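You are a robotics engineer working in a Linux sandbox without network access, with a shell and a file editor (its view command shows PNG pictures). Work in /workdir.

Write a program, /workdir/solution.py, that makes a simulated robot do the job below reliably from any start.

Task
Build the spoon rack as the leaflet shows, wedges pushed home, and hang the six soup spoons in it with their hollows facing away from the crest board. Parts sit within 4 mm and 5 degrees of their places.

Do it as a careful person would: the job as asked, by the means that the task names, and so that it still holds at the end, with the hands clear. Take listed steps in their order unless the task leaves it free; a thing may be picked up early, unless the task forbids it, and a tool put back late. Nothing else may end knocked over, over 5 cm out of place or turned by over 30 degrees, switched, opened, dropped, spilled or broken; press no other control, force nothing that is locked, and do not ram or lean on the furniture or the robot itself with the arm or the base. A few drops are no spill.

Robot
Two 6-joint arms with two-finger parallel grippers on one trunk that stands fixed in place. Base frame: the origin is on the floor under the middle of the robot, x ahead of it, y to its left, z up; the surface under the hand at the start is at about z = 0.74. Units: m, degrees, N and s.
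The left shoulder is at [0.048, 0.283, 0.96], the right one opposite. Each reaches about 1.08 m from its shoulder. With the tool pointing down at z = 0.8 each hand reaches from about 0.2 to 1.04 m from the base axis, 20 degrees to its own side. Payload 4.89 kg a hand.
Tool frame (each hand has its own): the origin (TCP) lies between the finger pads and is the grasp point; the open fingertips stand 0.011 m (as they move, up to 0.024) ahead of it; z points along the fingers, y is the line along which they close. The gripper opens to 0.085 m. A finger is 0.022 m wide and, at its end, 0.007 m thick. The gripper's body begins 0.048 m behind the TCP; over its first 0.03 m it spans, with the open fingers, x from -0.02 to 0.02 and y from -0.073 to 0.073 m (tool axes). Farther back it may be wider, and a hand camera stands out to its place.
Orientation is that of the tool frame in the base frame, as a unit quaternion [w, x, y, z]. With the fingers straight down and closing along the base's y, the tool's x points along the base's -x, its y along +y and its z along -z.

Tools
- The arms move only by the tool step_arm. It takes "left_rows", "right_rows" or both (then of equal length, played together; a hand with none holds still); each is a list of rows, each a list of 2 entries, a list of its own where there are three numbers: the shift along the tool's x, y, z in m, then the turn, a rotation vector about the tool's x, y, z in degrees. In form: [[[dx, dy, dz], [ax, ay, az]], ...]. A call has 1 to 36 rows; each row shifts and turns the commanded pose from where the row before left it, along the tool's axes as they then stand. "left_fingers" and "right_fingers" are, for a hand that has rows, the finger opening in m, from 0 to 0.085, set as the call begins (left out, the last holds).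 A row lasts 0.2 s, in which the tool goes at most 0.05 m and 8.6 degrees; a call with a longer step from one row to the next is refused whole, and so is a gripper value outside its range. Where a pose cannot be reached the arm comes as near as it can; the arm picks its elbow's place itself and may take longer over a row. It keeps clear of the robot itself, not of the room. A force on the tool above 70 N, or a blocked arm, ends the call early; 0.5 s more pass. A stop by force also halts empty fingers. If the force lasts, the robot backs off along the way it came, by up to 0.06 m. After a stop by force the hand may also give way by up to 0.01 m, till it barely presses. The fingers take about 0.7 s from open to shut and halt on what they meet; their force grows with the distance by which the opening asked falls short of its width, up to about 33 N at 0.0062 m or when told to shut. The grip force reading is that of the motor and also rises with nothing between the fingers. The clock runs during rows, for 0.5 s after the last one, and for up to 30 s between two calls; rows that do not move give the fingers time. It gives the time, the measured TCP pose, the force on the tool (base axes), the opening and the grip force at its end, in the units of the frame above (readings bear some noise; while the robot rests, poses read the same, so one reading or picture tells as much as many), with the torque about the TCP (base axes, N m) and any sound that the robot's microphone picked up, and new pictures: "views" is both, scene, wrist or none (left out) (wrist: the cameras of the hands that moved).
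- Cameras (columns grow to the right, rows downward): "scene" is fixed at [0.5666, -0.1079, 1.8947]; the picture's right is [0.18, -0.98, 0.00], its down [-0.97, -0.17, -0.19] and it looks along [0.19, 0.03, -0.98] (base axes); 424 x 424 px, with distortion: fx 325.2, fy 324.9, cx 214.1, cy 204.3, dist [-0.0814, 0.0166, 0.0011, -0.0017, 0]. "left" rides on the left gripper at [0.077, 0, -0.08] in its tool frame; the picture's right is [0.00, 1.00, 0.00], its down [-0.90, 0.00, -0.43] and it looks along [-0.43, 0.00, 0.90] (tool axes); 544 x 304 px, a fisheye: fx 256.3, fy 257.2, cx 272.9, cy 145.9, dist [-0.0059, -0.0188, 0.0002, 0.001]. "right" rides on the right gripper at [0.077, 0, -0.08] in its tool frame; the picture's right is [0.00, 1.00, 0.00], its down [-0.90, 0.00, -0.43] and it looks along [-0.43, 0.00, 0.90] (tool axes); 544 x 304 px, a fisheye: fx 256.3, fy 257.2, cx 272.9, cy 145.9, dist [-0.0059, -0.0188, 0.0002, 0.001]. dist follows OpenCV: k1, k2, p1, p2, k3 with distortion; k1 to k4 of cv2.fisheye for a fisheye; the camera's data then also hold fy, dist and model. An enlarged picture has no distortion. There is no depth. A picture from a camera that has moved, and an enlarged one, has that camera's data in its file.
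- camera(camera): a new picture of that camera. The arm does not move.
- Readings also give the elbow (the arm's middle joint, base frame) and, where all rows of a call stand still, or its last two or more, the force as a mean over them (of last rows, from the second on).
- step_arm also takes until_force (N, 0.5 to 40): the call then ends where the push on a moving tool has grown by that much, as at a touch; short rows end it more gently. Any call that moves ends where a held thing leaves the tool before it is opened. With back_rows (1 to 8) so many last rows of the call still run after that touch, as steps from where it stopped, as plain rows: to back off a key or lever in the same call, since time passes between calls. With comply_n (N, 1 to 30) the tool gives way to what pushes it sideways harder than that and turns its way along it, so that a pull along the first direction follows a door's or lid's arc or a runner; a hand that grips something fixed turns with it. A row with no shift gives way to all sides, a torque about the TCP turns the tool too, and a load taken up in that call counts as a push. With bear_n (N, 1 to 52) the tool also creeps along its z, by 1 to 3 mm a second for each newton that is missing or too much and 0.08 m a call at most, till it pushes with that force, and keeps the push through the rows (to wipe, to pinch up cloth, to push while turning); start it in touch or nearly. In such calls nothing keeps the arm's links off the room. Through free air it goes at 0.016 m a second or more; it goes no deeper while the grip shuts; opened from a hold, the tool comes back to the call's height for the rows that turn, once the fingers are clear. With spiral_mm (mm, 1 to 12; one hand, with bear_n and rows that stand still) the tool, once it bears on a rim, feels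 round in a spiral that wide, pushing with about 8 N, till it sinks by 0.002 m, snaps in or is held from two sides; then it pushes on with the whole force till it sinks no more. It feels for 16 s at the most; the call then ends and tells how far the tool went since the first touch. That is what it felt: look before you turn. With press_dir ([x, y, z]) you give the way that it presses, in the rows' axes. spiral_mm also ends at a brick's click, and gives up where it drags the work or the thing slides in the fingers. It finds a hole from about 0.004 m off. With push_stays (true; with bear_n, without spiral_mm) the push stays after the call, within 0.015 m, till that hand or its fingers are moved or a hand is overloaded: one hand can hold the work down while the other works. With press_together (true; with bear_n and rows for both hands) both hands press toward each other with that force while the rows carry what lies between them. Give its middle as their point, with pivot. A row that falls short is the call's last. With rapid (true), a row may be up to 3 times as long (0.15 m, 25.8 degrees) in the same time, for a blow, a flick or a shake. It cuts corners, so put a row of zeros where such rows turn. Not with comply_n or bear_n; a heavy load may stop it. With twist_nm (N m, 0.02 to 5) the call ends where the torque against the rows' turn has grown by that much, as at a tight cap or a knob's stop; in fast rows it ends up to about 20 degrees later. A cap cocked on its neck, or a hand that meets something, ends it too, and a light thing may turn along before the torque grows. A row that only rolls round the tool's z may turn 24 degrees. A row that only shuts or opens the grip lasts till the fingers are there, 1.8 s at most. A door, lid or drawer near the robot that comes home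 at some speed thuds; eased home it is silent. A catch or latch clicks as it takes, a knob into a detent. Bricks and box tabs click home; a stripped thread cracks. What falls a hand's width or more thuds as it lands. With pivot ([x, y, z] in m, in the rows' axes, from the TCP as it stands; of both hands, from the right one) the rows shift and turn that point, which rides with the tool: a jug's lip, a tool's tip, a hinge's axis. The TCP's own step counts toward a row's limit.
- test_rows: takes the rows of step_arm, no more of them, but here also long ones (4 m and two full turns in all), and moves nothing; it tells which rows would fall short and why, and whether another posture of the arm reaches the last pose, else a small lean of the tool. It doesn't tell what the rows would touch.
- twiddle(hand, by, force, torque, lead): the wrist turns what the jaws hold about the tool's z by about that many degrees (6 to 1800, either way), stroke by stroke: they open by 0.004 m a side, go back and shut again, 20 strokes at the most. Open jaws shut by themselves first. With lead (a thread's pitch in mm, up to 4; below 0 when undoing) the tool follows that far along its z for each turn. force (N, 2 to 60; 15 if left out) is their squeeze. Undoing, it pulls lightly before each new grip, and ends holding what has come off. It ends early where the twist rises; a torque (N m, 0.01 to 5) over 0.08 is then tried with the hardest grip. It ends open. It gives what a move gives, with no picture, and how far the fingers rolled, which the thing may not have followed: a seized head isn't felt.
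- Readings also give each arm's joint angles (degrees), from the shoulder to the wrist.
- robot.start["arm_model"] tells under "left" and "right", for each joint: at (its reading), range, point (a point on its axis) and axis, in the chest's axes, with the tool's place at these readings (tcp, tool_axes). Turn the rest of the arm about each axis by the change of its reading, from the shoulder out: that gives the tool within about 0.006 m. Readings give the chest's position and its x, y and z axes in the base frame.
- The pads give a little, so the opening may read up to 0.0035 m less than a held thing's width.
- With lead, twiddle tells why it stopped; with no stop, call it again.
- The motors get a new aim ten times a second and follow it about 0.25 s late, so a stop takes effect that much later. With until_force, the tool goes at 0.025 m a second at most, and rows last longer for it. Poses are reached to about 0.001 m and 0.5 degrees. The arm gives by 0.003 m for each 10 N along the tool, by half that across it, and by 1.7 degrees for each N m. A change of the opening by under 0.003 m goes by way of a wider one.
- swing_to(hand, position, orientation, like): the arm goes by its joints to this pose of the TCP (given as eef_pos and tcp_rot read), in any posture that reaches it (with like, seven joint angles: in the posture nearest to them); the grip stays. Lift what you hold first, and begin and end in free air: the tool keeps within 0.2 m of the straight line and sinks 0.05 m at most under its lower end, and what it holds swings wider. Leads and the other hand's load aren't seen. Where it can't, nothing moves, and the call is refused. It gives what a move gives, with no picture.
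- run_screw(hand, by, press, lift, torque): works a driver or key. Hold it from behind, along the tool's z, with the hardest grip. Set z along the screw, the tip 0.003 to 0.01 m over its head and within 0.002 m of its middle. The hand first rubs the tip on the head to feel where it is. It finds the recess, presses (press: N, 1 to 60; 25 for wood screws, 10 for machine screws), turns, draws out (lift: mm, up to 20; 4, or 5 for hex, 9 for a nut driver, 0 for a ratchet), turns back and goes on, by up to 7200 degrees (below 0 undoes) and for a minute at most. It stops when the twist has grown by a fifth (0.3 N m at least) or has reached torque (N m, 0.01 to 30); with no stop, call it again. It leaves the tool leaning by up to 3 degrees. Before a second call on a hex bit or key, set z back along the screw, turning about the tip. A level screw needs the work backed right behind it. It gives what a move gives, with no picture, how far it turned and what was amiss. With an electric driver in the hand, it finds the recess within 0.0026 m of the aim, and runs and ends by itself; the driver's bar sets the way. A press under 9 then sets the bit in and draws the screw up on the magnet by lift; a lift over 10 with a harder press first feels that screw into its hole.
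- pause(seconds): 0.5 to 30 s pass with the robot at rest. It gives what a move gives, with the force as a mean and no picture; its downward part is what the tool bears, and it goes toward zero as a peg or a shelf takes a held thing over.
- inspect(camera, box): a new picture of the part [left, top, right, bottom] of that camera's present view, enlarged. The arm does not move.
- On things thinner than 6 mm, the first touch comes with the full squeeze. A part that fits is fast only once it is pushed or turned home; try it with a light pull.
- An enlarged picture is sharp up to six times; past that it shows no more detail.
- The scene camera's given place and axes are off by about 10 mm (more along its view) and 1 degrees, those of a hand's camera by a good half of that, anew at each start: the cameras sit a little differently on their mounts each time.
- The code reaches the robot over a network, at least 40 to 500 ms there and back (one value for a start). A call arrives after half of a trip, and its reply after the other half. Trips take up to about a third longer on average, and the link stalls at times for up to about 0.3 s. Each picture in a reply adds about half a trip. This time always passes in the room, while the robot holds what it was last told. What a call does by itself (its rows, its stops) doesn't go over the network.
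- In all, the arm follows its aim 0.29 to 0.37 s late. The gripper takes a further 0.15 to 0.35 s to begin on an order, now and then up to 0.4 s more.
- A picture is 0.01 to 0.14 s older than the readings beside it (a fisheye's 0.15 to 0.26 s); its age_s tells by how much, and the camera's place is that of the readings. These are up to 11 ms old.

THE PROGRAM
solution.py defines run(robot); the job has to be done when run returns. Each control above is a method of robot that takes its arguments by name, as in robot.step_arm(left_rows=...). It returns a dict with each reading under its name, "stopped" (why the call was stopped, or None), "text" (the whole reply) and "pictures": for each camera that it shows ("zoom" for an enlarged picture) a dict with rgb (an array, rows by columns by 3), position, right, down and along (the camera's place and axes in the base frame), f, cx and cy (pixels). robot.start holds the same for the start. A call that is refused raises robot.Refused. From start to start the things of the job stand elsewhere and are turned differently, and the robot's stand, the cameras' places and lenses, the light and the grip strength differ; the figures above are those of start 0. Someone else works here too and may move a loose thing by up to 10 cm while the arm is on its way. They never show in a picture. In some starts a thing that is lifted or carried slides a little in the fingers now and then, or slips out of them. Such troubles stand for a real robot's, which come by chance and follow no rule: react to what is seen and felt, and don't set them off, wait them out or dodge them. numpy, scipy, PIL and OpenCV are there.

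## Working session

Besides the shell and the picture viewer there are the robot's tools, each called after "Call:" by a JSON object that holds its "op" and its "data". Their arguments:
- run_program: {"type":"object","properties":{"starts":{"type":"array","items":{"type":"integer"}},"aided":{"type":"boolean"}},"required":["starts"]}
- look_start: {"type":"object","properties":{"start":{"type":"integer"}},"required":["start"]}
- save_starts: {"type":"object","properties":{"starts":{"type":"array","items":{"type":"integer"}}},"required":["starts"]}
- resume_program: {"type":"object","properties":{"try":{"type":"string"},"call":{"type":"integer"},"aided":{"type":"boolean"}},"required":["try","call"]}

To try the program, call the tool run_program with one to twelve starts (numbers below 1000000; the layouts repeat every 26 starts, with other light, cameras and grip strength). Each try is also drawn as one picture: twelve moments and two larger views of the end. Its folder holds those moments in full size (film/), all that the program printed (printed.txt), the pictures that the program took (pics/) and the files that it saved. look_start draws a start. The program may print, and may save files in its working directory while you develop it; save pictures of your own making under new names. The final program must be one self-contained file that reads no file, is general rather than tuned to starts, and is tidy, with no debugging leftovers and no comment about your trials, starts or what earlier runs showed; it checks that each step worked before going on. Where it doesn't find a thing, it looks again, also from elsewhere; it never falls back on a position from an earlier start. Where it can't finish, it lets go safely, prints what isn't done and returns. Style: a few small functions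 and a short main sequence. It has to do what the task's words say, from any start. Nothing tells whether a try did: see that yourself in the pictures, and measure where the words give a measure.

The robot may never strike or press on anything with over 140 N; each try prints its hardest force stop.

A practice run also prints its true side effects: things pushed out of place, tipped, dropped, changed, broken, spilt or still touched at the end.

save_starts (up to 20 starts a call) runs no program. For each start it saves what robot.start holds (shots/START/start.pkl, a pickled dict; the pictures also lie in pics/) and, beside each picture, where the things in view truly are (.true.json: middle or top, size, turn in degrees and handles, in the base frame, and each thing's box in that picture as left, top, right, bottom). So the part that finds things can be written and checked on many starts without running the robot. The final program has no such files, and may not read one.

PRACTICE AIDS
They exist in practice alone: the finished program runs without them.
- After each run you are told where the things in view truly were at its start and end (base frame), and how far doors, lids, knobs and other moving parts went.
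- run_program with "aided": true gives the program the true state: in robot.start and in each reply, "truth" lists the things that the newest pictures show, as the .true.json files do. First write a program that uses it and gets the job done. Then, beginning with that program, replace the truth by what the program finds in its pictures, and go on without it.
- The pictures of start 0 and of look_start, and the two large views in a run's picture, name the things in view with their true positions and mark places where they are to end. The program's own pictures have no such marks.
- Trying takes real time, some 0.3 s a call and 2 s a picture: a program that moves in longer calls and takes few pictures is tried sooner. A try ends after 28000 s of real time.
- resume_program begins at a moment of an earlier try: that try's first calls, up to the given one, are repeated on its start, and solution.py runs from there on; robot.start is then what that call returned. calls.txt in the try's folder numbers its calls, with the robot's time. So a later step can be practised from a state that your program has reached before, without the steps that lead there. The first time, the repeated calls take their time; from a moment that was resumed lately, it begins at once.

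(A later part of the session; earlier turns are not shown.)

```bash
cd /workdir; cat src/60_plans.py; cat tmp/q0.py tmp/q1.py tmp/q2.py
```

```text
# ---------------------------------------------------------------- how to hold a part and where to put it

class Grip:
    """A way to hold a part: the fingers come from above and close along the part's axis "across" at a spot.

    With lying, the spot lies under the part and the fingertips stay just above it. Fingers that are twisted about z or
    banked about x turn the part as they shut, so that the tool's pose in the part's frame goes from pose to hold.
    A rough grip only serves to move a part aside.
    """

    def __init__(self, spot, across, width, spare, lean, sign, twist, bank, lying, rough, cost):
        along, (cosine, sine, _), middle = np.cross(across, Z), heading(lean), np.array(spot) * (1, 1, 0)
        z = along * sine - Z * cosine
        tip = along * 13 * sine * abs(sine) + Z * (1 + 11 * abs(sine)) if lying else 13 * z
        self.hold = frame(spot + tip - z * fingertip(width), sign * across, z)
        self.pose = pose(*middle, rz=twist) @ pose(rx=bank) @ pose(*-middle) @ self.hold
        self.width, self.bank, self.rough = width, bank, rough
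        self.opening = min(width / heading(twist)[0] + 24 * abs(np.tan(np.radians(twist))) + spare, 85)
        self.cost = cost + (lean / 57) ** 2 + (twist / 25) ** 2 + (bank / 16) ** 2 + rough


def grips(spots, across, width, spare, leans, twists=(0,), banks=(0,), lying=True, rough=False, far=np.inf):
    """All grips at these spots; a spot costs more the farther it is from the first, 1 at the distance far."""
    return [Grip(spot, across, width, spare, *angles, lying, rough, (norm(np.subtract(spot, spots[0])) / far) ** 2)
            for spot, *angles in itertools.product(spots, leans, (1, -1), twists, banks)]


def rough_grips(*places):
    """Rough grips across a part that lies along x: for each x, the width there and the most bank.

    Where the part stands off the bench, the fingertips had better reach down past it.
    """
    found = []
    for x, width, most in places:
        spots = [(x, 0, z) for z in ((-10.5, -6, -3.5) if most else (-6,))]
        found += grips(spots[:2], Y, width, 12, ROUGH_LEANS, (0, -25, 25, -45, 45, -57, 57), rough=True, far=4.5)
        found += grips(spots, Y, width, 9, range(-48, 49, 16), (0, -25, 25), range(-most, most + 1, 12), rough=True,
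                       far=4.5) if most else []
    return found


def overturned(lying, candidates):
    """These grips, for a part that lies overturned in this pose."""
    for grip in candidates:
        grip.pose, grip.hold = inv(lying) @ [grip.pose, grip.hold]
    return candidates


class Grips:
    """Those of some grips that clear the part itself, with their numbers as arrays.

    bulks holds the balls that fill each gripper, open and as its fingertips come together.
    """

    def __init__(self, shape, candidates):
        self.each = []
        for grip in candidates:
            balls = placed(grip.pose, gripper_balls(grip.opening))
            if (Thing(shape, pose()).distance(balls[:, :3]) - balls[:, 3]).min() > (0.5 if shape is FOOT else 2):
                self.each.append(grip)
        self.poses, self.holds, self.costs, self.banks, self.rough = (
            np.array([getattr(grip, name) for grip in self.each]) for name in ("pose", "hold", "cost", "bank", "rough"))
        opened, half, shut = np.swapaxes([[gripper_balls(opening) for opening in np.linspace(grip.opening, grip.width + 2, 3)]
                                          for grip in self.each], 0, 1)
        self.bulks = np.hstack([opened, half[:, half[0, :, 3] < 4], shut[:, shut[0, :, 3] < 4]])


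LEANS, ROUGH_LEANS = range(-70, 71, 10), (-60, -52, -45, -40, -33, -24, -12, 0, 12, 24, 33, 40, 45, 52, 60)
GRIPS = {shape: Grips(shape, candidates) for shape, candidates in (
    (FOOT, grips([(x, 0, -7) for x in (-115.15, 115.15)], X, 19.7, 4.8, (-16, -8, 0, 8, 16))),
    (SIDE, grips([(0, 14.5, 132), (0, -2, 124), (0, -34, 76)], X, 10, 24, LEANS, lying=False, far=90)),
    (SHELF, grips([(x, 0, -6) for x in (0, -22, 22, -45, 45, -70, 70)], Y, 44, 14, LEANS, far=60)
     + grips([(x, 0, z) for z in (-6, -2) for x in (0, -45, 45)], Y, 44, 14, range(-48, 49, 16), (0,), range(-36, 37, 12),
             rough=True, far=60)),
    (CREST, grips([(x, 0, z - abs(x) / 8) for z in (54, 70) for x in (0, -20, 20, -40, 40, -60, 60, -80, 80)], Y, 8, 24,
                  LEANS, lying=False, far=60)
     + overturned(inv(CREST.plane), grips([(x, 36.4, -4) for x in (-112, 112)], Y, 72, 13, LEANS, rough=True))),
    (WEDGE, grips([(-20, 0, -5)], Y, 13, 16, range(0, 51, 10)) + rough_grips((-12, 13, 0), (12, 10, 0))
     + grips([(0, 0, -6)], X, 48, 14, ROUGH_LEANS, range(-24, 25, 8), rough=True)
     + overturned(OVERTURNED[WEDGE][0], grips([(0, 0, -6)], X, 48, 14, ROUGH_LEANS, (0, -16, 16), rough=True)
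                  + rough_grips((-12, 12, 0)))),
    (LONG_SPOON, grips([(46, 0, -6)], Y, 25, 16, range(-10, 41, 10))
     + rough_grips((44, 25, 12), (72, 18, 24), (100, 15, 24), (130, 16, 24))
     + overturned(OVERTURNED[LONG_SPOON][0], rough_grips((44, 25, 0), (130, 16, 0)))),
    (SHORT_SPOON, grips([(33, 0, -6)], Y, 25, 14, range(-10, 41, 10))
     + rough_grips((34, 24, 12), (60, 17, 24), (88, 15, 24))
     + overturned(OVERTURNED[SHORT_SPOON][0], rough_grips((34, 24, 0), (88, 15, 0)))))}
# Tool poses at which the lowest corner of the shut fingertips is at the origin.
TOUCHES = np.array([pose(rz=angle) @ pose(ry=180 + lean) @ pose(11 * np.sign(lean), 0, -fingertip(0))
                    for angle in range(0, 360, 6) for lean in np.outer((10, 25, *range(32, 57, 3)), (1, -1)).ravel()])
# Shifts along the fingers' pads and across them, to either side, at which a part feels for its opening.
PECKS = {SIDE: [(0, 0.8), (2.5, 0), (0, 1.6), (5, 0), (0, 2.4)], WEDGE: [(0, 1.4), (0, 2.8)],
         SHELF: [(0.8, 0), (1.6, 0), (0, 1.8), (2.4, 0)], CREST: [(1.8, 0), (0, 1.4), (3.6, 0), (0, 2.8), (5.4, 0)],
         **dict.fromkeys(SMALL[1:], [(2.5, 0), (5, 0), (0, 2.2), (7.5, 0)])}


class Seat:
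    """A place in the rack: the part's pose there, and the direction it comes from.

    The part enters its opening the distance mouth before that pose, and is pushed on with this force till it is short
    of it. There the fingers open by spare. A wedge comes with its tip dipped, so that it can be set on the shelf.
    """

    def __init__(self, name, shape, where, out, mouth, short=0, force=10, spare=10):
        self.name, self.shape, self.pose, self.out, self.depth = name, shape, where, out, mouth - short
        self.release = shifted(where, out * short) @ pose(24, 0, -6, ry=6 * (shape is WEDGE)) @ pose(-24, 0, 6)
        self.force, self.spare, self.beyond = force, spare, 0 if short else 5
        self.stage = out * (self.depth + 28) + Z * 12 * (shape is WEDGE)
        self.pecks = [(0, 0)] + [np.multiply(sign, shifts) for shifts in PECKS[shape] for sign in (1, -1)]


def hanging(x, y, z):
    return frame((x, y - 1, z), X, -Y)


SEATS = ([Seat("a side", SIDE, pose(x), Z, 20) for x in (SPAN, -SPAN)]
         + [Seat("the lower shelf", SHELF, pose(0, LOW_Y, 94), Z, 35),
            Seat("the upper shelf", SHELF, pose(0, HIGH_Y, 144), Z, 35)]
         + [Seat("a wedge", WEDGE, pose(end * 98.5, y, z, rz=90 + 90 * end), end * X, 30.5, 14.5, 3)
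            for y, z in ((LOW_Y, 106), (HIGH_Y, 156)) for end in (1, -1)]
         + [Seat("the crest board", CREST, pose(0, CREST_Y, 150), Z, 40)]
         + [Seat(name, shape, hanging(x, y, z), Z, mouth, short, 3, spare)
            for name, shape, y, z, mouth in (("a long spoon", LONG_SPOON, HIGH_Y, 205, 92),
                                             ("a short spoon", SHORT_SPOON, LOW_Y, 138.5, 64))
            for x, short, spare in ((55, 20, 21), (-55, 20, 21), (0, 11, 15))])


def strains(room, things, shape, tools, lift, wanted=True):
    """How hard it is to come to these tool poses (by place and grip) and to lift a part off there.

    The costs are given by place, hand and grip, and are infinite for what is impossible or not wanted.
    """
    costs = np.full((len(tools), 2, tools.shape[1]), np.inf)
    for index, hand in enumerate(room.hands):
        place, grip = np.nonzero(np.broadcast_to(wanted, costs.shape)[:, index] & hand.lens.calibrated)
        tool = tools[place, grip]
        joints = hand.joints(np.stack([tool, shifted(tool, 4 * Z), tool @ pose(z=-BACK), shifted(tool, lift)], 1))
        slack = hand.slack(joints).min(-1)
        place, grip, joints, slack = (array[slack > 0] for array in (place, grip, joints, slack))
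        gaps = hand.clearance(joints, GRIPS[shape].bulks[grip, None], things)
        cost = (np.maximum(20 - slack, 0) / 10) ** 2 + np.maximum((0, 5, 15, 15) - gaps, 0) @ (0, 0.5, 0.1, 0.1)
        costs[place, index, grip] = np.where((gaps > (0.2, 1.5, 6, 6)).all(1), cost, np.inf)
    return costs


def taking(room, things, thing):
    """The cost of taking a thing up from among these things, by hand and grip; a bank may only offset its roll."""
    known, others = GRIPS[thing.shape], [other for other in things if other is not thing]
    held = np.array([[hand.load is thing and grip is hand.grasp for grip in known.each] for hand in room.hands])
    if held.any():
        return np.where(held, 0, np.inf)
    tools, rolled = thing.pose @ known.poses, roll(thing.pose)
    tried = sum(8 * np.exp(-remoteness(tools, miss) / 40) for miss in room.misses)
    wanted = abs(known.banks + rolled) + abs(known.banks) < abs(rolled) + 8
    return known.costs + tried + strains(room, others, thing.shape, tools[None], LIFT, wanted)[0]


def seating(room, things, seat, site, wanted=True):
    """The cost of putting a part in its seat with the foot at this site, by the part's turn, hand and grip."""
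    known = GRIPS[seat.shape]
    tools = np.array([site @ seat.release @ turn @ known.holds for turn in seat.shape.turns])
    return strains(room, things, seat.shape, tools, site[:3, :3] @ seat.stage, wanted & ~known.rough)


def floor_plan(room, things, clutter=True):
    """The distance on the bench to these things, and to the clutter and the edges of the working area."""
    taken = room.layers[-1][0].values < 0
    taken[:-CORNER[1] // CELL] = taken[:, :-CORNER[0] // CELL] = taken[-1] = taken[:, -1] = True
    taken = np.uint8(taken & clutter)
    for thing in things:
        outline = (carry(inv(room.bench) @ thing.pose, thing.shape.balls[:, :3])[:, :2] - CORNER) / CELL
        cv2.fillConvexPoly(taken, cv2.convexHull(np.int32(np.rint(outline))), 1)
    return Field(taken > 0, CORNER, CELL)


def floor_gaps(room, plan, shape, places):
    """The least distance in a floor plan for a part at each of these places."""
    local, points = inv(room.bench) @ places, [*shape.balls[::2, :3], shape.centre]
    return functools.reduce(np.minimum, (plan(local[..., :2, :3] @ point + local[..., :2, 3]) for point in points))


def free_spots(room, things, shape):
    """Poses at which a part can lie on the bench, and a cost for each that has little room around it."""
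    draws = np.random.default_rng(0).uniform((55, 60, 0), (420, room.length, 360), (6000, 3))
    spots = np.array([room.bench @ pose(x, y, shape.thick / 2, rz=angle) for x, y, angle in draws])
    gaps = floor_gaps(room, floor_plan(room, things), shape, spots)
    return spots[gaps > 18][:700], np.maximum(36 - gaps[gaps > 18][:700], 0) / 8


class Move:
    """A thing, the hand and the grip for it, and where it is to go: into a seat with a turn, or else to a spot."""

    def __init__(self, room, thing, costs, targets, seat=None):
        target, hand, grip = np.unravel_index(costs.argmin(), costs.shape)
        self.cost, self.thing, self.seat, self.target = costs.min(), thing, seat, targets[target]
        self.hand, self.grip = room.hands[hand], GRIPS[thing.shape].each[grip]


def direct_move(room, thing, seat):
    take = taking(room, room.things, thing) + (np.inf if thing.awry else 0)
    put = seating(room, room.without(thing), seat, room.rack[0].pose, np.isfinite(take))
    way = remoteness(room.rack[0].pose @ seat.pose @ thing.shape.turns, thing.pose, 0) / 200
    return Move(room, thing, take + put + (way - way.min())[:, None, None], thing.shape.turns, seat)


def relay_move(room, seat, things, thing):
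    """A move to a free spot among these things from which the part can best go on to the seat.

    An overturned part is turned back on the way, or else is brought to where that can be done.
    """
    known, others = GRIPS[thing.shape], [other for other in things if other is not thing]
    take, (spots, cramped) = taking(room, room.things, thing), free_spots(room, things, thing.shape)

    def reaching(places, tools, costs):
        handy = np.isfinite(costs) & (costs <= np.sort(costs)[..., 11:12])
        return costs + strains(room, others, thing.shape, places[:, None] @ tools, LIFT, handy)

    def relay(places, costs, onward):
        astray = 20 + norm(places[:, :3, 3] - carry(things[0].pose, -200 * Y), axis=1) / 50
        later = 2 + cramped + remoteness(places, thing.pose) / 500 + np.minimum(onward.min((1, 2)), astray)
        return Move(room, thing, reaching(shifted(places, 4.5 * Z), known.holds, costs) + later[:, None, None], places)

    seated = reaching(spots, known.poses, known.costs + seating(room, others, seat, things[0].pose).min(0))
    if abs(roll(thing.origin if thing in room.loads() else thing.pose)) < 65 or thing.shape not in OVERTURNED:
        return relay(spots, take, seated)
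    lying, drop = OVERTURNED[thing.shape]
    unfit = np.where(np.maximum(lying @ known.holds, drop @ known.holds)[:, 2, 2] < -0.2, 0, np.inf)
    move = relay(spots @ drop, take + unfit, seated)
    if np.isinf(move.cost):
        move = relay(spots @ lying, take, reaching(spots @ lying, known.poses, known.costs + unfit))
    return move


def perch_move(room, thing):
    """A move that stands a fallen crest board in the forks, shifted along so that there is room for a grip on its end."""
    places = room.rack[0].pose @ [pose(x, CREST_Y, 165) @ turn for x in (-14, 14) for turn in CREST.turns]
    take = taking(room, room.things, thing) + np.where(GRIPS[CREST].rough, 0, np.inf)
    put = strains(room, room.without(thing), CREST, places[:, None] @ GRIPS[CREST].holds, LIFT, np.isfinite(take))
    return Move(room, thing, take + put, places)


def best_move(room, seat, *parts):
    """The easiest move that brings one of the parts into the seat or nearer to it; it may be impossible."""
    later = room.things + [Thing(seat.shape, room.rack[0].pose @ seat.pose)]
    now = {thing: min(taking(room, room.things, thing).min(), 20) for thing in parts}
    urgency = {thing: min(taking(room, later, thing).min(), 20) - now[thing] - norm(thing.centre - later[-1].centre) / 200
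               for thing in parts}
    moves = [direct_move(room, thing, seat) for thing in parts]
    if min(move.cost for move in moves) > 4 and seat.shape in LOOSE:
        thing = min(parts, key=now.get)
        moves.append(relay_move(room, seat, room.things, thing))
        moves[-1].cost += 3 * thing.relays
    if np.isinf(moves[0].cost) and seat.shape is CREST:
        moves.append(perch_move(room, *parts))
    return min(moves, key=lambda move: move.cost - urgency[move.thing])


def touches(things, thing, hand):
    """The roomiest tool poses at which the shut fingertips touch a small part's top, and the gap at the first of them."""
    spots = carry(thing.pose, np.outer((0, 50, 85) if thing.shape.bowl else (0, 18, -18), X)) + 8 * Z
    tools = np.concatenate([shifted(TOUCHES, spot) for spot in spots])
    gaps = hand.clearance(hand.joints(tools), gripper_balls(0), things)
    gaps = np.minimum(gaps, hand.slack(hand.joints(tools)) + 3)
    return tools[np.argsort(-gaps)[:40]], gaps.max()


def rakes(room, thing):
    """Ways to draw a small part along with the shut fingertips on its top: the cost, hand, tool pose and shift."""
    others = room.without(thing)
    for hand in room.working():
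        tools, gap = touches(others, thing, hand)
        for shift in (heading(angle) * far for angle in range(0, 360, 30) for far in (18, 36, 70) if gap > 2):
            way = np.array([pose(*shift * share) for share in np.linspace(0, 1, 8)])
            swept = room.clearance(placed(shifted(way @ thing.pose, 5 * Z), thing.shape.balls), hand, others)
            joints = hand.joints(np.array([pose(z=20), way[0], way[4], way[-1]])[:, None] @ tools)
            gaps = np.minimum(hand.clearance(joints, gripper_balls(0), others), hand.slack(joints) + 3).min(0)
            if swept.min() > min(swept[0], 4) - 1 and gaps.max() > 2:
                after = Thing(thing.shape, way[-1] @ thing.pose)
                cost = min(taking(room, others, after).min(), 30) + norm(after.centre[:2]) / 50 + norm(shift) / 10
                yield cost + 30 / gaps.max(), hand, tools[gaps.argmax()], shift


def facing(room, where):
    """The foot's pose, end for end if need be, such that the rack will face the front of the bench."""
    return max((where @ turn for turn in FOOT.turns), key=lambda site: site[:3, 1] @ room.bench[:3, 0])


def built(site, count=len(SEATS)):
    """The foot at a site and so many parts in their seats."""
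    return [Thing(FOOT, site)] + [Thing(seat.shape, site @ seat.pose) for seat in SEATS[:count]]


def site_cost(room, site, takes, waiting):
    """How hard it is to build the rack at this site and to take up the waiting parts from beside it.

    takes gives the cost of taking up the sides and the crest.
    """
    around, total = [thing for thing in room.things if thing.shape in (STAND, LEAFLET, CREST)], 0
    for index, seat in sorted(enumerate(SEATS), key=lambda entry: entry[1].shape is not CREST):
        take = takes.get(seat.shape, GRIPS[seat.shape].costs)
        total += (take + seating(room, built(site, index) + around, seat, site, take < take.min() + 5)).min() ** 2
        if np.isinf(total):
            return total
    for thing in waiting:
        things = built(site, 2 if thing.shape is SHELF else 4) + around
        take = min(taking(room, things, thing).min(), 16)
        if take == 16 and thing.shape is WEDGE:
            take = np.clip(12 - max(touches(things, thing, hand)[1] for hand in room.working()) / 2, 7, 16)
        total += take ** 2
    return total


class Drags:
    """The cheapest ways to drag the foot over the bench, on a grid of shifts and turns round its present pose."""

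    def __init__(self, room):
        self.room, foot = room, room.rack[0]
        steps = np.meshgrid(np.arange(-168, 90, 8), np.arange(-200, 201, 10), np.arange(-124, 125, 4), indexing="ij")
        self.places = np.zeros(steps[0].shape + (4, 4)) + [pose(rz=angle) @ foot.pose for angle in steps[2][0, 0]]
        self.places[..., :3, 3] = foot.pose[:3, 3] + np.stack(steps[:2], -1) @ room.bench[:3, :2].T
        start, small = (steps[0] == 0) & (steps[1] == 0) & (steps[2] == 0), small_things(room)
        gaps = floor_gaps(room, floor_plan(room, room.without(foot, *small)), FOOT, self.places)
        free = gaps >= min(gaps[start][0], 6)
        reached = np.zeros_like(free)
        for hand, grip in itertools.product(room.hands, GRIPS[FOOT].poses):
            reached[free & ~reached] = hand.slack(hand.joints(self.places[free & ~reached] @ grip)) > 4
        free &= reached
        tolls = np.where(free, 1 + np.maximum(16 - gaps, 0) / 4, np.inf)
        tolls[free] += 5 * (floor_gaps(room, floor_plan(room, small, False), FOOT, self.places[free]) < 8)
        self.costs, self.roomy = np.where(start, 0, np.inf), gaps > 9
        for _ in range(70):
            self.costs = np.minimum(self.costs, ndimage.minimum_filter(self.costs, 3) + tolls)

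    def sites(self):
        """Cells with the foot pulled as near as it will come, at various turns and places along the bench."""
        cells = np.argwhere(np.isfinite(self.costs) & self.roomy)
        local = inv(self.room.bench) @ self.places[tuple(cells.T)]
        turns = np.degrees(np.arcsin(local[:, 0, 0] * np.sign(local[:, 1, 0])))
        order = np.argsort(local[:, 0, 3] + 0.3 * self.costs[tuple(cells.T)])
        groups = np.rint(np.c_[turns / 4, local[:, 1, 3] / 20])[order]
        first = np.unique(groups, axis=0, return_index=True)[1]
        return [tuple(cell) for cell in cells[order[np.sort(first[abs(groups[first, 0]) < 12])]][:150]]

    def way(self, cell):
        """The foot's poses from the present one to that of a cell."""
        cells, costs = [np.array(cell)], np.pad(self.costs, 1, constant_values=np.inf)
        steps = np.array(sorted(itertools.product((-1, 0, 1), repeat=3), key=norm))
        while self.costs[tuple(cells[-1])] > 0:
            cells.append(cells[-1] + steps[np.argmin(costs[tuple((cells[-1] + 1 + steps).T)])])
        return self.places[tuple(np.array(cells[::-1]).T)]


def small_things(room):
    return [thing for thing in room.things if thing.shape in SMALL and not thing.seat]


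def way_to_site(room):
    """The foot's poses on the way to a site where all seats can be reached; just one if it lies well."""
    takes = {shape: np.max([taking(room, room.things, thing) for thing in room.things if thing.shape is shape], 0)
             for shape in (SIDE, CREST)}
    waiting = [thing for thing in room.things
               if thing.shape is SHELF or thing.shape is WEDGE and np.isinf(taking(room, room.things, thing).min())]
    present = site_cost(room, facing(room, room.rack[0].pose), takes, waiting)
    if present > 12:
        drags = Drags(room)
        costs = {cell: site_cost(room, facing(room, drags.places[cell]), takes, waiting) + drags.costs[cell] / 10
                 for cell in drags.sites()}
        cell = min(costs, key=costs.get, default=None)
        if cell and costs[cell] + 4 < present:
            return drags.way(cell)
    return room.rack[0].pose[None]
exec(open('/workdir/dev/load.py').read())
def crest_room(s,run='021'):
    f=sorted(glob.glob(f'/workdir/runs/{run}_start{s}/room_review*'),key=lambda f:int(f.split('review')[1][:-4]))[-1]
    room=load_room(s%26,f); site=room.rack[0].pose
    B=built(site,8)
    for t,seat in zip(B[1:],SEATS): t.seat=seat
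    crest=Thing(CREST,pose())
    room.things=B+[t for t in room.things if t.shape not in (FOOT,SIDE,SHELF,WEDGE,CREST) and not t.seat]+[crest]; room.rack=B
    return room,site,crest
exec(open('/workdir/dev/load.py').read())
print([gname(g) for g in GRIPS[CREST].each if g.rough][:30:3], GRIPS[CREST].rough.sum())
rng=np.random.default_rng(0)
for s in map(int,sys.argv[1:]):
    f=sorted(glob.glob(f'/workdir/runs/021_start{s}/room_review*'),key=lambda f:int(f.split('review')[1][:-4]))[-1]
    room=load_room(s%26,f); site=room.rack[0].pose
    B=built(site,8)
    for t,seat in zip(B[1:],SEATS): t.seat=seat
    crest=Thing(CREST,pose())
    room.things=B+[t for t in room.things if t.shape not in (FOOT,SIDE,SHELF,WEDGE,CREST) and not t.seat]+[crest]; room.rack=B
    if s==81:
        for a in (0,180):
            crest.pose=pose(962,32,744,rz=-90+a)@pose(rx=-90)@pose(*-CREST.centre); m=best_move(room,SEATS[8],crest)
            print('real',a,taking(room,room.things,crest).min(1),m.cost,m.hand.name,gname(m.grip),numbers(inv(site)@m.target))
        places = site @ [pose(x, CREST_Y, 165) @ turn for x in (-14, 14) for turn in CREST.turns]
        put=strains(room, room.without(crest), CREST, places[:, None] @ GRIPS[CREST].holds, LIFT, GRIPS[CREST].rough).min(0)
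        for k,g in enumerate(GRIPS[CREST].each):
            if g.rough and np.isfinite(put[:,k]).any(): print('   x%.0f dir%.2f cam%.1f'%(g.hold[0,3],g.hold[0,2],g.hold[0,0]),put[:,k])
    res=[]
    while len(res)<60:
        c=carry(site,(rng.uniform(-380,60),rng.uniform(-150,220),-18)); a=rng.uniform(0,360)
        crest.pose=pose(*c,rz=yaw(site)+a)@pose(rx=-90)@pose(*-CREST.centre)
        pts=carry(crest.pose,np.r_[CREST.balls[:,:3],(CREST.balls[:,:3]+CREST.centre)/2])
        if min(t.distance(pts).min() for t in room.without(crest))<1: continue
        m=perch_move(room,crest); res.append((np.isfinite(taking(room,room.things,crest)).any(),np.isfinite(m.cost),*carry(inv(site),c)[:2],a))
    res=np.array(res); print(s,'take',res[:,0].mean(),'perch',res[:,1].mean()); print(res[res[:,1]==0][:8].round())
exec(open('/workdir/tmp/q0.py').read())
for s in (81,65):
  room,site,crest=crest_room(s)
  for g in GRIPS[CREST].each:
    if g.rough and g.hold[0,2]*np.sign(g.hold[0,3])<0.2:
        t=site@pose(14*np.sign(g.hold[0,3]),CREST_Y,165)@g.hold
        if g.hold[0,0]*g.hold[0,3]<0: print('x%.0f dir%.2f cam%.1f'%(g.hold[0,3],g.hold[0,2],g.hold[0,0]),*['%s %.0f %s |'%(h.joints(t).round(),*blame(room,h,t,85,[crest])) for h in room.hands])
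```

```bash
cd /workdir; cat src/50_hands.py src/70_survey.py; cat dev/build.sh
```

```text
BACK, LIFT = 40, 34 * Z


class Hand(Arm):
    """An arm with its gripper and camera. aim is the pose last commanded, tool the one last read.

    load is the thing it holds, grasp the grip used for it, and hold the load's pose in the tool's frame.
    """

    def __init__(self, robot, room, name):
        super().__init__(name)
        self.robot, self.room, self.load, self.grasp, self.hold = robot, room, None, None, None
        self.lens = Lens(robot.start["pictures"][name])
        self.read(robot.start)
        self.aim, self.halt = self.tool, ""
        self.wait_at(self.tool)

    def wait_at(self, rest):
        """Makes this the pose in which the hand waits while the other works; idle fills the arm there."""
        balls = np.r_[self.chain(self.joints(rest))[1], placed(rest, gripper_balls(85))]
        self.rest, self.idle = rest, balls[balls[:, 3] > 20]

    def read(self, reply):
        self.reply, self.tool = reply, pose(*np.array(reply[self.name + "_eef_pos"]) * 1000)
        self.tool[:3, :3] = Rotation.from_quat(np.roll(reply[self.name + "_tcp_rot"], -1)).as_matrix()
        self.width, self.force = reply[self.name + "_grip_width"] * 1000, np.array(reply[self.name + "_force"])
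        if self.load:
            self.load.pose = self.tool @ self.hold

    def bulk(self, opening=0):
        """Balls in the tool's frame that fill the gripper, opened at least this far, and its load."""
        own = gripper_balls(max(opening, self.width))
        return np.r_[own, placed(self.hold, self.load.shape.balls)] if self.load else own

    def clearance(self, joints, bulk, things=None):
        """The least gap to the room, with these things in it, for each posture; -100 for one that is impossible."""
        able, things = self.slack(joints) > -4, things or self.room.without(self.load)
        gaps, bulk = np.full(able.shape, -100.0), np.broadcast_to(bulk, able.shape + bulk.shape[-2:])
        for first in range(0, able.sum(), 400):
            batch = tuple(index[first:first + 400] for index in np.nonzero(able))
            tools, links = self.chain(joints[batch])
            balls = np.concatenate([links, placed(tools, bulk[batch])], -2)
            gaps[batch] = np.where(folded(tools, links), -100, self.room.clearance(balls, self, things))
        return gaps

    def follow(self, poses, opening=None, **options):
        """Commands these poses one after the other; tells whether the arm stopped on the way."""
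        if opening is not None:
            options[self.name + "_fingers"] = float(np.clip(opening, 0, 85)) / 1000
        for first in range(0, len(poses), 36):
            path = np.array([self.aim, *poses[first:first + 36]])
            steps = [numbers(step) for step in inv(path[:-1]) @ path[1:]]
            rows = [[(step[:3] / 1000).tolist(), step[3:].tolist()] for step in steps]
            self.read(self.robot.step_arm(**{self.name + "_rows": rows}, **options))
            self.aim = path[-1]
            self.halt = self.reply["stopped"] or ("out of reach" if "out of reach" in self.reply["text"] else "")
            if self.halt:
                passed = [path[0]] + [p for a, b in zip(path, path[1:]) for p in between(a, b, 0.5, 0.5)]
                self.aim = min(passed, key=lambda p: np.dot(apart(p, self.tool), (1, 3)))
            if "now the measured one" in self.halt or "out of reach" in self.halt:
                self.aim = self.tool
            if self.load and (self.width < 3 or "left the" in self.halt):
                lost, self.load = self.load, None
                lost.pose = lost.origin
                self.room.dropped.add(lost.shape)
                self.grip(self.grasp.opening)
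                raise Trouble(f"the {lost.shape.name} slipped out of the {self.name} hand")
            if self.halt:
                return True
        return False

    def shift(self, vector, step=15, **options):
        """A straight move from the commanded pose; tells whether it was stopped."""
        return self.follow(between(self.aim, shifted(self.aim, vector), step), **options)

    def settle(self, goal, within=0.8, tip=pose()):
        """Corrects the aim till the tool, or a tip that it carries, is at a near goal; tells whether it was stopped."""
        for share in (1, 0.7, 0.6, 0.6, 0.6, 0.6):
            error = numbers(inv(self.tool @ tip) @ goal @ tip)
            if norm(error[:3]) < within and norm(error[3:]) < 0.7 * within:
                break
            if self.follow(between(self.aim, self.aim @ tip @ pose(*error * share) @ inv(tip), 4, 2), until_force=5):
                return True
        return False

    def grip(self, opening):
        self.follow([self.aim], opening)

    def adopt(self, thing, grip):
        """Takes a thing on which the fingers have shut as the load; the pads have squared and centred it."""
        miss = numbers(inv(thing.pose @ grip.pose) @ self.tool)
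        self.load, self.grasp, self.hold = thing, grip, inv(grip.hold @ pose(miss[0], 0, miss[2], ry=miss[4]))

    def release(self, opening):
        """Lets go and draws back along the fingers."""
        self.load = None
        self.grip(opening)
        self.shift(-BACK * self.aim[:3, 2], 10)

    def waypoints(self, ends):
        """Postures through which a way between two tool poses may lead: theirs, and more above and around them.

        With a load there are also postures that hold it low over the bench between them.
        """
        own, random = self.joints(ends), np.random.default_rng(0)
        backed = [self.joints(tools) for tools in (ends @ pose(z=-50), shifted(ends, 50 * Z), shifted(ends, 120 * Z))]
        spread = random.uniform(0.2, 1.3, (200, 1))
        drawn = own[0] + (own[1] - own[0]) * random.choice((0, 0.5, 1), (200, 1))
        drawn += spread * (random.normal(size=(200, 6)) * (12, 12, 20, 25, 20, 30) - 20 * RAISE)
        nodes = np.concatenate([own, *backed, *(own - angle * RAISE for angle in (5, 12, 22, 36)), drawn])
        if not self.load:
            return nodes
        turned, gone = np.clip(random.uniform(-0.4, 1.2, (2, 200, 1)), 0, 1)
        tools = self.chain(own[0] + (own[1] - own[0]) * turned)[0]
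        first, last = (ends @ self.hold)[:, :3] @ np.r_[self.load.shape.centre, 1]
        shifts = first + (last - first) * gone + random.normal(size=(200, 3)) * 70 * random.random((200, 1))
        shifts -= (tools @ self.hold)[:, :3] @ np.r_[self.load.shape.centre, 1]
        shifts[:, 2] = BENCH + 28 + random.exponential(60, 200) - placed(tools @ self.hold, self.load.shape.balls)[..., 2].min(1)
        return np.r_[nodes, self.joints(shifted(tools, shifts))]

    def risks(self, joints, plan):
        """How much it would matter if the load fell at these postures: from high, off the bench, on things in the plan."""
        if not self.load:
            return np.zeros(len(joints))
        points = placed(inv(self.room.bench) @ self.chain(joints)[0] @ self.hold, self.load.shape.balls[::3])[..., :3]
        middle = points.mean(1)
        return (np.maximum(points[..., 2].min(1) - 40, 0) / 25 + np.maximum(80 - middle[:, :2].min(1), 0) / 8
                + (plan(middle) < 25))

    def route(self, goal, opening=0):
        """Tool poses along a short and safe free way to the goal, or None; it may be narrow only near its ends."""
        bulk, ends = self.bulk(opening), np.array([self.aim, goal])
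        tight, margin = self.clearance(self.joints(ends), bulk), 13 if self.load and self.load.shape in FOOTPRINTS else 26
        plan = self.load and floor_plan(self.room, self.room.without(self.load))

        def free(joints):
            far = np.stack([remoteness(self.chain(joints)[0], end) for end in ends], 1)
            return self.clearance(joints, bulk) >= np.minimum((tight - 2 + 0.2 * np.maximum(far - 40, 0)).min(1), margin)

        nodes = self.waypoints(ends)
        nodes = nodes[free(nodes)]
        risks, places = self.risks(nodes, plan) / 2, self.chain(nodes)[0][:, :3, 3]
        lengths, risks, legs = spatial.distance.cdist(nodes, nodes), risks + risks[:, None], {}
        tolls, untried = np.full(lengths.shape, 8.0), np.ones(lengths.shape, bool)
        for attempt in range(600 if tight[1] > 5 else 0):
            caution = 0.5 ** (attempt / 140) ** 2
            distances, onward = csgraph.dijkstra(lengths * (1 + caution * risks) + tolls, True, 1, True)
            if np.isinf(distances[0]):
                break
            way = [0]
            while way[-1] != 1:
                way.append(onward[way[-1]])
            for a, b in set(zip(way, way[1:])) - set(legs):
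                leg = np.linspace(nodes[a], nodes[b], int(max(abs(nodes[b] - nodes[a]) / (1, 1, 1, 2, 2, 4))) + 2)
                blocked = [*leg[::6][~free(leg[::6])]] or [*leg[~free(leg)]]
                legs[a, b], both = leg, ([a, b], [b, a])
                untried[both], risks[both], tolls[both] = False, self.risks(leg, plan).mean(), np.inf if blocked else 8
                if blocked:
                    tolls += 20 * untried * (passing(places, self.chain(blocked[len(blocked) // 2])[0][:3, 3]) < 40)
            if (lengths * (1 + caution * risks) + tolls)[way[:-1], way[1:]].sum() <= distances[0] * (1.05 + attempt / 300):
                return self.paced(np.concatenate([legs[leg] for leg in zip(way, way[1:])]), bulk)
        return None

    def paced(self, joints, bulk):
        """Tool poses along these postures, one for each row, closer together where the way is narrow."""
        tools = self.chain(joints)[0]
        steps = remoteness(tools[1:], tools[:-1])
        gone = np.r_[0, np.cumsum(steps)]
        pace = np.min(np.clip(0.7 * self.clearance(joints, bulk), 7, 46) + 0.3 * abs(gone - gone[:, None]), 1)
        turns = remoteness(tools[1:], tools[:-1], 0) / 16
        time = np.r_[0, np.cumsum(np.maximum(turns, steps / pace[1:]) + 1e-6)]
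        times = np.linspace(0, time[-1], int(time[-1]) + 2)[1:]
        return list(self.chain(np.stack([np.interp(times, time, angles) for angles in joints.T], 1))[0])

    def go(self, goal, opening=None, poses=None, **options):
        """Moves to the goal through free air, with the other arm out of the way; tells whether a touch stopped it."""
        poses = poses or self.route(goal, opening or 0)
        if not poses:
            raise Trouble(f"no free way for the {self.name} arm")
        for other in self.room.hands:
            if other is not self and not other.resting():
                other.go(other.rest)
        poses = [p for a, b in zip([self.aim] + poses, poses) for p in between(a, b, 49, 8.4)]
        if self.follow(poses, opening, **options) and not options:
            raise Trouble(f"the {self.name} arm was stopped: {self.halt}")
        self.aim = self.aim @ pose(*numbers(inv(self.aim) @ self.tool) / 2)
        return bool(self.halt)

    def resting(self):
        return max(apart(self.aim, self.rest)) < 8

    def withdraw(self):
        """Chooses a place to wait at that is well clear of the wall, and goes there."""
        postures = np.array([(pan, -12, 105, 95, 90, 0.0) for pan in range(-30, 61, 15)])
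        rest = self.chain(postures[np.argmax(np.minimum(self.clearance(postures, self.bulk()), 50))])[0]
        self.go(rest)
        self.wait_at(rest)

    def look(self):
        """A picture from the hand's camera at rest."""
        self.follow([self.aim], views="wrist")
        return self.view(self.reply["pictures"][self.name])

    def view(self, picture):
        view = View(picture, self.lens, self.tool[:3, 3], gripper_balls(self.width)[:-4])
        self.tool = view.tool
        if self.load:
            self.load.pose = self.tool @ self.hold
        return view


class Room:
    """The bench, whose frame lies at its front right corner with x to the back, and all that stands on it.

    length is how far to the left the work reaches, wall how far to the right of the bench the arms may go. Of the
    things, rack lists the foot and what is built on it, and stock the stand and what is in it. misses lists the
    tool poses at which a grip has failed, and dropped holds the shapes of which one has fallen.
    """

    def __init__(self, robot):
        self.things, self.rack, self.stock, self.layers, self.misses, self.dropped = [], [], [], [], [], set()
        self.hands = [Hand(robot, self, name) for name in ("left", "right")]
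        self.bench, self.length, self.wall = pose(z=BENCH), None, -30

    def without(self, *things):
        return [thing for thing in self.things if thing not in things]

    def standing(self):
        """All things but the parts that lie about and their rests."""
        return [thing for thing in self.things if thing.seat or thing.shape not in (*LOOSE, *UNDERLAYS)]

    def working(self):
        return [hand for hand in self.hands if hand.lens.calibrated]

    def loads(self):
        return [hand.load for hand in self.hands if hand.load]

    def clearance(self, balls, hand, things):
        """For each set of balls the least gap to the bench, the things, the wall at the right and the other arm.

        The arm's links, whose balls are the largest, need more room over the bench than the gripper.
        """
        points, radii = balls[..., :3].reshape(-1, 3), balls[..., 3].ravel()
        local = carry(inv(self.bench), points)
        gaps = local[:, 2].copy()
        for field, height in self.layers:
            near = local[:, 2] - radii < height + 60
            gaps[near] = np.minimum(gaps[near], extruded(field(local[near]), local[near, 2] - height))
        gaps -= 15 * (radii > 45)
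        low = np.flatnonzero(local[:, 2] - radii < 330)
        for thing, far in zip(things, spatial.distance.cdist([thing.centre for thing in things] + [X], points[low])):
            near = low[far - radii[low] < thing.shape.radius + 40]
            if len(near):
                gaps[near] = np.minimum(gaps[near], thing.distance(points[near]))
        gaps = np.minimum(gaps, local[:, 1] + self.wall)
        idle, = (other.idle for other in self.hands if other is not hand)
        near = np.all((points > idle[:, :3].min(0) - 220) & (points < idle[:, :3].max(0) + 220), 1)
        gaps[near] = np.minimum(gaps[near], (spatial.distance.cdist(points[near], idle[:, :3]) - idle[:, 3]).min(1) - 45)
        return (gaps - radii).reshape(balls.shape[:-1]).min(-1)
# ---------------------------------------------------------------- finding things

CELL, CORNER = 2, np.array([-40, -40])
LEVEL = (7, 7, 0.01, 0.01, 0.01, 2.5)
# For each shape: its outline's height over the bench, how far a first guess may be off, and the merit that it needs.
GUESSES = {FOOT: (22, UNCALIBRATED, 1.3), STAND: (27, UNCALIBRATED, 1.05), LEAFLET_HEM: (1, LEVEL, 0.75),
           SHELF: (22, (4, 4, 6, 2, 3, 2), 0.9), WEDGE: (12, (4, 4, 1, 1, 1, 5), 1.25),
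           LYING_CREST: (8, (4, 5, 4, 5, 2, 3), 1.1),
           LONG_SPOON: (22, (4, 4, 6, 10, 5, 3), 1.1), SHORT_SPOON: (22, (4, 4, 6, 10, 6, 4), 1.1),
           **dict.fromkeys(FOOTPRINTS.values(), (1, (9, 9, 0.01, 0.01, 0.01, 4), 0.9)),
           **dict.fromkeys(RESTS, (6, (1.5, 1.5, 0.01, 0.01, 0.01, 1.5), 0.8))}
LOOSE = {SHELF: 2, LONG_SPOON: 3, SHORT_SPOON: 3, **dict.fromkeys(RESTS, 1), WEDGE: 4}
COUNTS = {SIDE: 2, CREST: 1, **LOOSE}
UNDERLAYS = (*RESTS, *RESTS.values())


def find_bench(views, within):
    """The bench's frame, from the green area that the views show within this distance."""
    points = lattice((-200, -1500), (1900, 1700), 5, BENCH)
    green = np.zeros(points.shape[:2], bool)
    for view in views:
        near = norm(points - view.eye, axis=-1) < within
        green |= (sample(view.usable * view.likeness("bench"), view.pixels(points)) > 0.6) & near
    green = ndimage.binary_opening(green, np.ones((4, 4)))
    if green.sum() < 4000:
        raise Trouble("the bench is not in view")
    labels = ndimage.label(ndimage.binary_dilation(green, iterations=20))[0] * green
    spots = points[labels == np.argmax(np.bincount(labels[green]))]
    hull = spots[spatial.ConvexHull(spots[:, :2]).vertices]
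    turn = pose(rz=min(np.arange(-90, 90, 0.5), key=lambda angle: np.ptp(hull @ heading(angle))))
    return turn @ pose(*carry(inv(turn), hull).min(0))


def blanket(height, beyond=0):
    """A layer that covers the bench from this far to the left of its right edge."""
    return Field(np.pad(np.ones((160, 70), bool), 1), (-10, beyond - 10), 10), height


def overview(room, offset=0):
    """Views of the bench from high above."""
    spots = zip(itertools.cycle((150 + offset, 400 - offset)), range(150, 1051, 150))
    return [look_at(room.hands, carry(room.bench, (x, y, 0)), 430) for x, y in spots]


def fill_gaps(room, views):
    """Adds views of the largest parts of the bench top that these do not show."""
    points, large = carry(room.bench, lattice((0, 0), (550, room.length), 10, 8)), room.standing()
    unseen = ndimage.binary_erosion(np.min([thing.distance(points) for thing in large], 0) > 0)
    for _ in range(3):
        depths = ndimage.distance_transform_edt(unseen & (plan_view(views, "bench", points, large)[1] < 0))
        if depths.max() < 2:
            break
        target = points.reshape(-1, 3)[depths.argmax()]
        unseen &= norm(points - target, axis=-1) > 60
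        views.append(look_at(room.hands, target, 380))


def bench_points(room, level):
    return carry(room.bench, lattice(CORNER, (700, room.length), CELL, level))


def variants(room, thing):
    """Poses that are easily mistaken for the thing's; there are more where it may have fallen."""
    shape, fallen = thing.shape, thing.shape in room.dropped or thing.shape is WEDGE
    if shape is CREST:
        return [thing.pose]
    ends = [pose(), pose(rz=180)] if shape in (WEDGE, STAND, LEAFLET, SIDE) else [pose()]
    rolls = [pose(rx=angle) for angle in (0, 22, -22, 44, -44)] if shape.bowl or fallen and shape is SHELF else [pose()]
    rolls += [lying @ pose(rx=angle) for lying in OVERTURNED.get(shape, ())[:fallen]
              for angle in ((0, 20, -20) if shape.bowl else (0,))]
    return [thing.pose] * (len(rolls) > 2) + [levelled(thing.pose) @ end @ rolled for end in ends for rolled in rolls]


def leeway(room, shape):
    """How far a first guess at the pose of a thing of this shape may be off."""
    return np.maximum(GUESSES[shape][1], (0, 0, 5, 6, 6, 0)) if shape in room.dropped else GUESSES[shape][1]


def afloat(room, thing):
    """How far a part seems to lie above the bench, rest or board that bears it; below zero if it seems sunk in."""
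    points = carry(thing.pose, thing.shape.points)
    gaps = [other.distance(points).min() for other in room.without(thing) if other.shape not in SMALL]
    return min(gaps + [points[:, 2].min() - BENCH])


def best_fit(room, things, views, starts, spread, borne=False, pivot=None):
    """Fits things that lie together from each of several poses for the first of them; keeps the best fit.

    A fit's merit is its support; with borne, it is less if the fit leaves the thing afloat or sunk.
    """
    parts, fits = [inv(things[0].pose) @ thing.pose for thing in things], []
    for start in starts:
        for thing, part in zip(things, parts):
            thing.pose = start @ part
        fits.append(Fit(things, views, spread, room.things, pivot))
        fits[-1].merit = fits[-1].support - (0.04 * max(abs(afloat(room, things[0])) - 1.5, 0) if borne else 0)
    best = max(fits, key=lambda fit: fit.merit)
    best.place(best.state)
    return best


def nearest(views, thing, count):
    return sorted(views, key=lambda view: norm(view.eye - thing.centre))[:count]


def runs_on(image, x, y, angle):
    """From 0 to 1, how far a strip of walnut seems to run on past an end of a wedge that lies so in a plan view."""
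    ends = ((x, y) + np.outer([-36, -31, 31, 36], heading(angle)[:2])) / CELL
    return abs(sample(image, ends.reshape(2, 2, 2))).mean(1).max()


def guesses(room, shape, views, raised=0):
    """Poses at which the views may show a thing of this shape that is not yet known, each with a score up to 1."""
    level = GUESSES[shape][0] + raised
    image = plan_view(views, shape.material, bench_points(room, level), room.things)[0]
    if shape in (STAND, *FOOTPRINTS.values()):
        green = plan_view(views, "bench", bench_points(room, 0), room.things)[1]
        image = np.where(green < 0, -1, np.sqrt((1 - green) * np.maximum(image, 0)))
    found = [(score - 0.4 * (runs_on(image, x, y, angle) if shape is WEDGE else 0),
              room.bench @ pose(*CORNER + (x, y), level - shape.thick / 2, rz=angle) @ pose(*-shape.centre))
             for score, x, y, angle in matches(shape, image, CELL)]
    return sorted(found, key=lambda guess: -guess[0])


def overlaps(things, thing):
    """Whether the thing would lie where one of these does."""
    spine = carry(thing.pose, (thing.shape.balls[:, :3] + thing.shape.centre) / 2)
    return any((other.distance(spine) < 2).mean() > 0.15 for other in things)


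def lacking(room, shape):
    """How many things of this shape have yet to be found."""
    return COUNTS[shape] - sum(thing.shape is shape for thing in room.things)


def discover(room, shape, views, count, raised=0):
    """Adds up to count things of this shape to the room, with what goes with them; returns those added."""
    found, added = [], []
    for score, where in guesses(room, shape, views, raised)[:count + 4] if count > 0 else []:
        things = [Thing(part, where @ offset) for part, offset in GROUPS.get(shape, [(shape, pose())])]
        starts = [where] if shape.bowl and shape not in room.dropped else variants(room, things[0])
        near = nearest(views, things[0], 1 if shape in (FOOT, STAND, LEAFLET_HEM) else 3)
        fit = best_fit(room, things, near, starts, leeway(room, shape))
        if not raised or abs(afloat(room, things[0])) < 5:
            found.append((score + fit.support, things))
    for merit, things in sorted(found, key=lambda entry: -entry[0]):
        if merit > GUESSES[shape][2] and count and (shape in RESTS or not overlaps(room.things, things[0])):
            room.things, added, count = room.things + things, added + things, count - 1
    return added


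def insist(room, shape, views):
    """Finds the one thing of this shape, with more views if need be."""
    for offset in (120, 250, None):
        things = discover(room, shape, views, 1)
        if things or offset is None:
            break
        views += overview(room, offset)
    if not things:
        raise Trouble(f"the {shape.name} was not found")
    return things


def working_length(room, views):
    """How far from the bench's right edge the first large thing to the left of the stand lies."""
    green = plan_view(views, "bench", bench_points(room, 0), room.things)[1]
    solid = ndimage.binary_opening((green[:, 30:280] >= 0) & (green[:, 30:280] < 0.3), np.ones((12, 30)))
    places = CORNER[1] + CELL * np.flatnonzero(solid.any(1))
    return min(places[places > carry(inv(room.bench), room.stock[0].centre)[1] + 130], default=room.length) - 5


def shown(room, thing, views):
    """Whether the views show the thing where it is thought to be."""
    return Fit([Thing(thing.shape, thing.pose)], nearest(views, thing, 3), [1.5] * 6, room.without(thing)).support > 0.6


def take_stock(room, views):
    """Finds the parts that lie about or have fallen on something, and the rests and other clutter between them."""
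    fill_gaps(room, views)
    shapes = [shape for shape in COUNTS if shape in LOOSE or shape in room.dropped]
    doubtful = [thing for thing in room.things if thing.shape in shapes and not thing.seat and not shown(room, thing, views)]
    room.things = kept = [thing for thing in room.without(*doubtful) if thing.shape not in UNDERLAYS]
    for raised, shape in itertools.product((0, -10, 22, 115, 165), shapes):
        if raised <= 0 or shape in room.dropped:
            for outline in [LYING_CREST] * (shape is CREST) + [FOOTPRINTS.get(shape, shape)]:
                discover(room, outline, views, lacking(room, shape), raised)
    for thing in doubtful:
        if lacking(room, thing.shape) and not overlaps(room.without(*kept), thing):
            room.things = room.things + [thing]
    room.stock = [thing for thing in room.stock if thing in room.things]
    points, low = bench_points(room, 12), [thing for thing in room.things if thing.shape in SMALL + UNDERLAYS]
    walnut = plan_view(views, "walnut", points, room.without(*low))[0]
    clutter = ndimage.binary_opening(abs(walnut) > 0.5, np.ones((3, 3)))
    for thing in low + room.standing():
        clutter &= thing.distance(points) > (12 if thing.shape in UNDERLAYS else 7)
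    room.layers = [blanket(130, room.length), (Field(clutter, CORNER, CELL), 11)]


def orient(room, pictures):
    """Finds the bench in the first pictures, and draws the arms clear of its wall."""
    views = [View(pictures["scene"], Lens(pictures["scene"]))] + [hand.view(pictures[hand.name]) for hand in room.hands]
    room.bench, room.layers = find_bench(views, 3000), [blanket(265)]
    for hand in room.hands:
        hand.withdraw()


def survey(room):
    """Finds all that is on the bench, and calibrates the hand cameras on the foot."""
    room.things, room.layers, room.length = [], [blanket(265)], 1400
    views, close = overview(room), []
    room.bench = find_bench(views, 800)
    room.rack, room.stock, leaflet = (insist(room, shape, views) for shape in (FOOT, STAND, LEAFLET_HEM))
    room.length = working_length(room, views)
    room.layers = [blanket(130, room.length), blanket(45)]
    for hand in room.hands:
        if len(vantages(hand, room.rack[0].centre, 250, [], 0)) > 5:
            for _ in range(5):
                close.append(look_at([hand], room.rack[0].centre, 250, [v for v in close if v.lens is hand.lens], 75))
    if calibrate(views + close, room.rack[0]) > 0.4 or not room.working():
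        raise Trouble("the views of the foot do not agree")
    room.bench, room.wall = find_bench(views, 800), 30
    best_fit(room, room.stock, nearest(views + close, room.stock[0], 5), [flat(room.stock[0].pose, STAND.thick)], LEVEL)
    Fit(leaflet, nearest(views, leaflet[0], 3), LEVEL, room.things)
    take_stock(room, views)
#!/bin/bash
# usage: dev/build.sh [extra files...]
cd /workdir; python - "$@" <<'P'
import glob,sys
parts=[open(f).read().strip('\n') for f in sorted(glob.glob('src/*.py'))+sys.argv[1:]]
open('solution.py','w').write('\n\n\n'.join(parts)+'\n')
P
python -m py_compile solution.py && wc -l solution.py; rm -rf __pycache__
```

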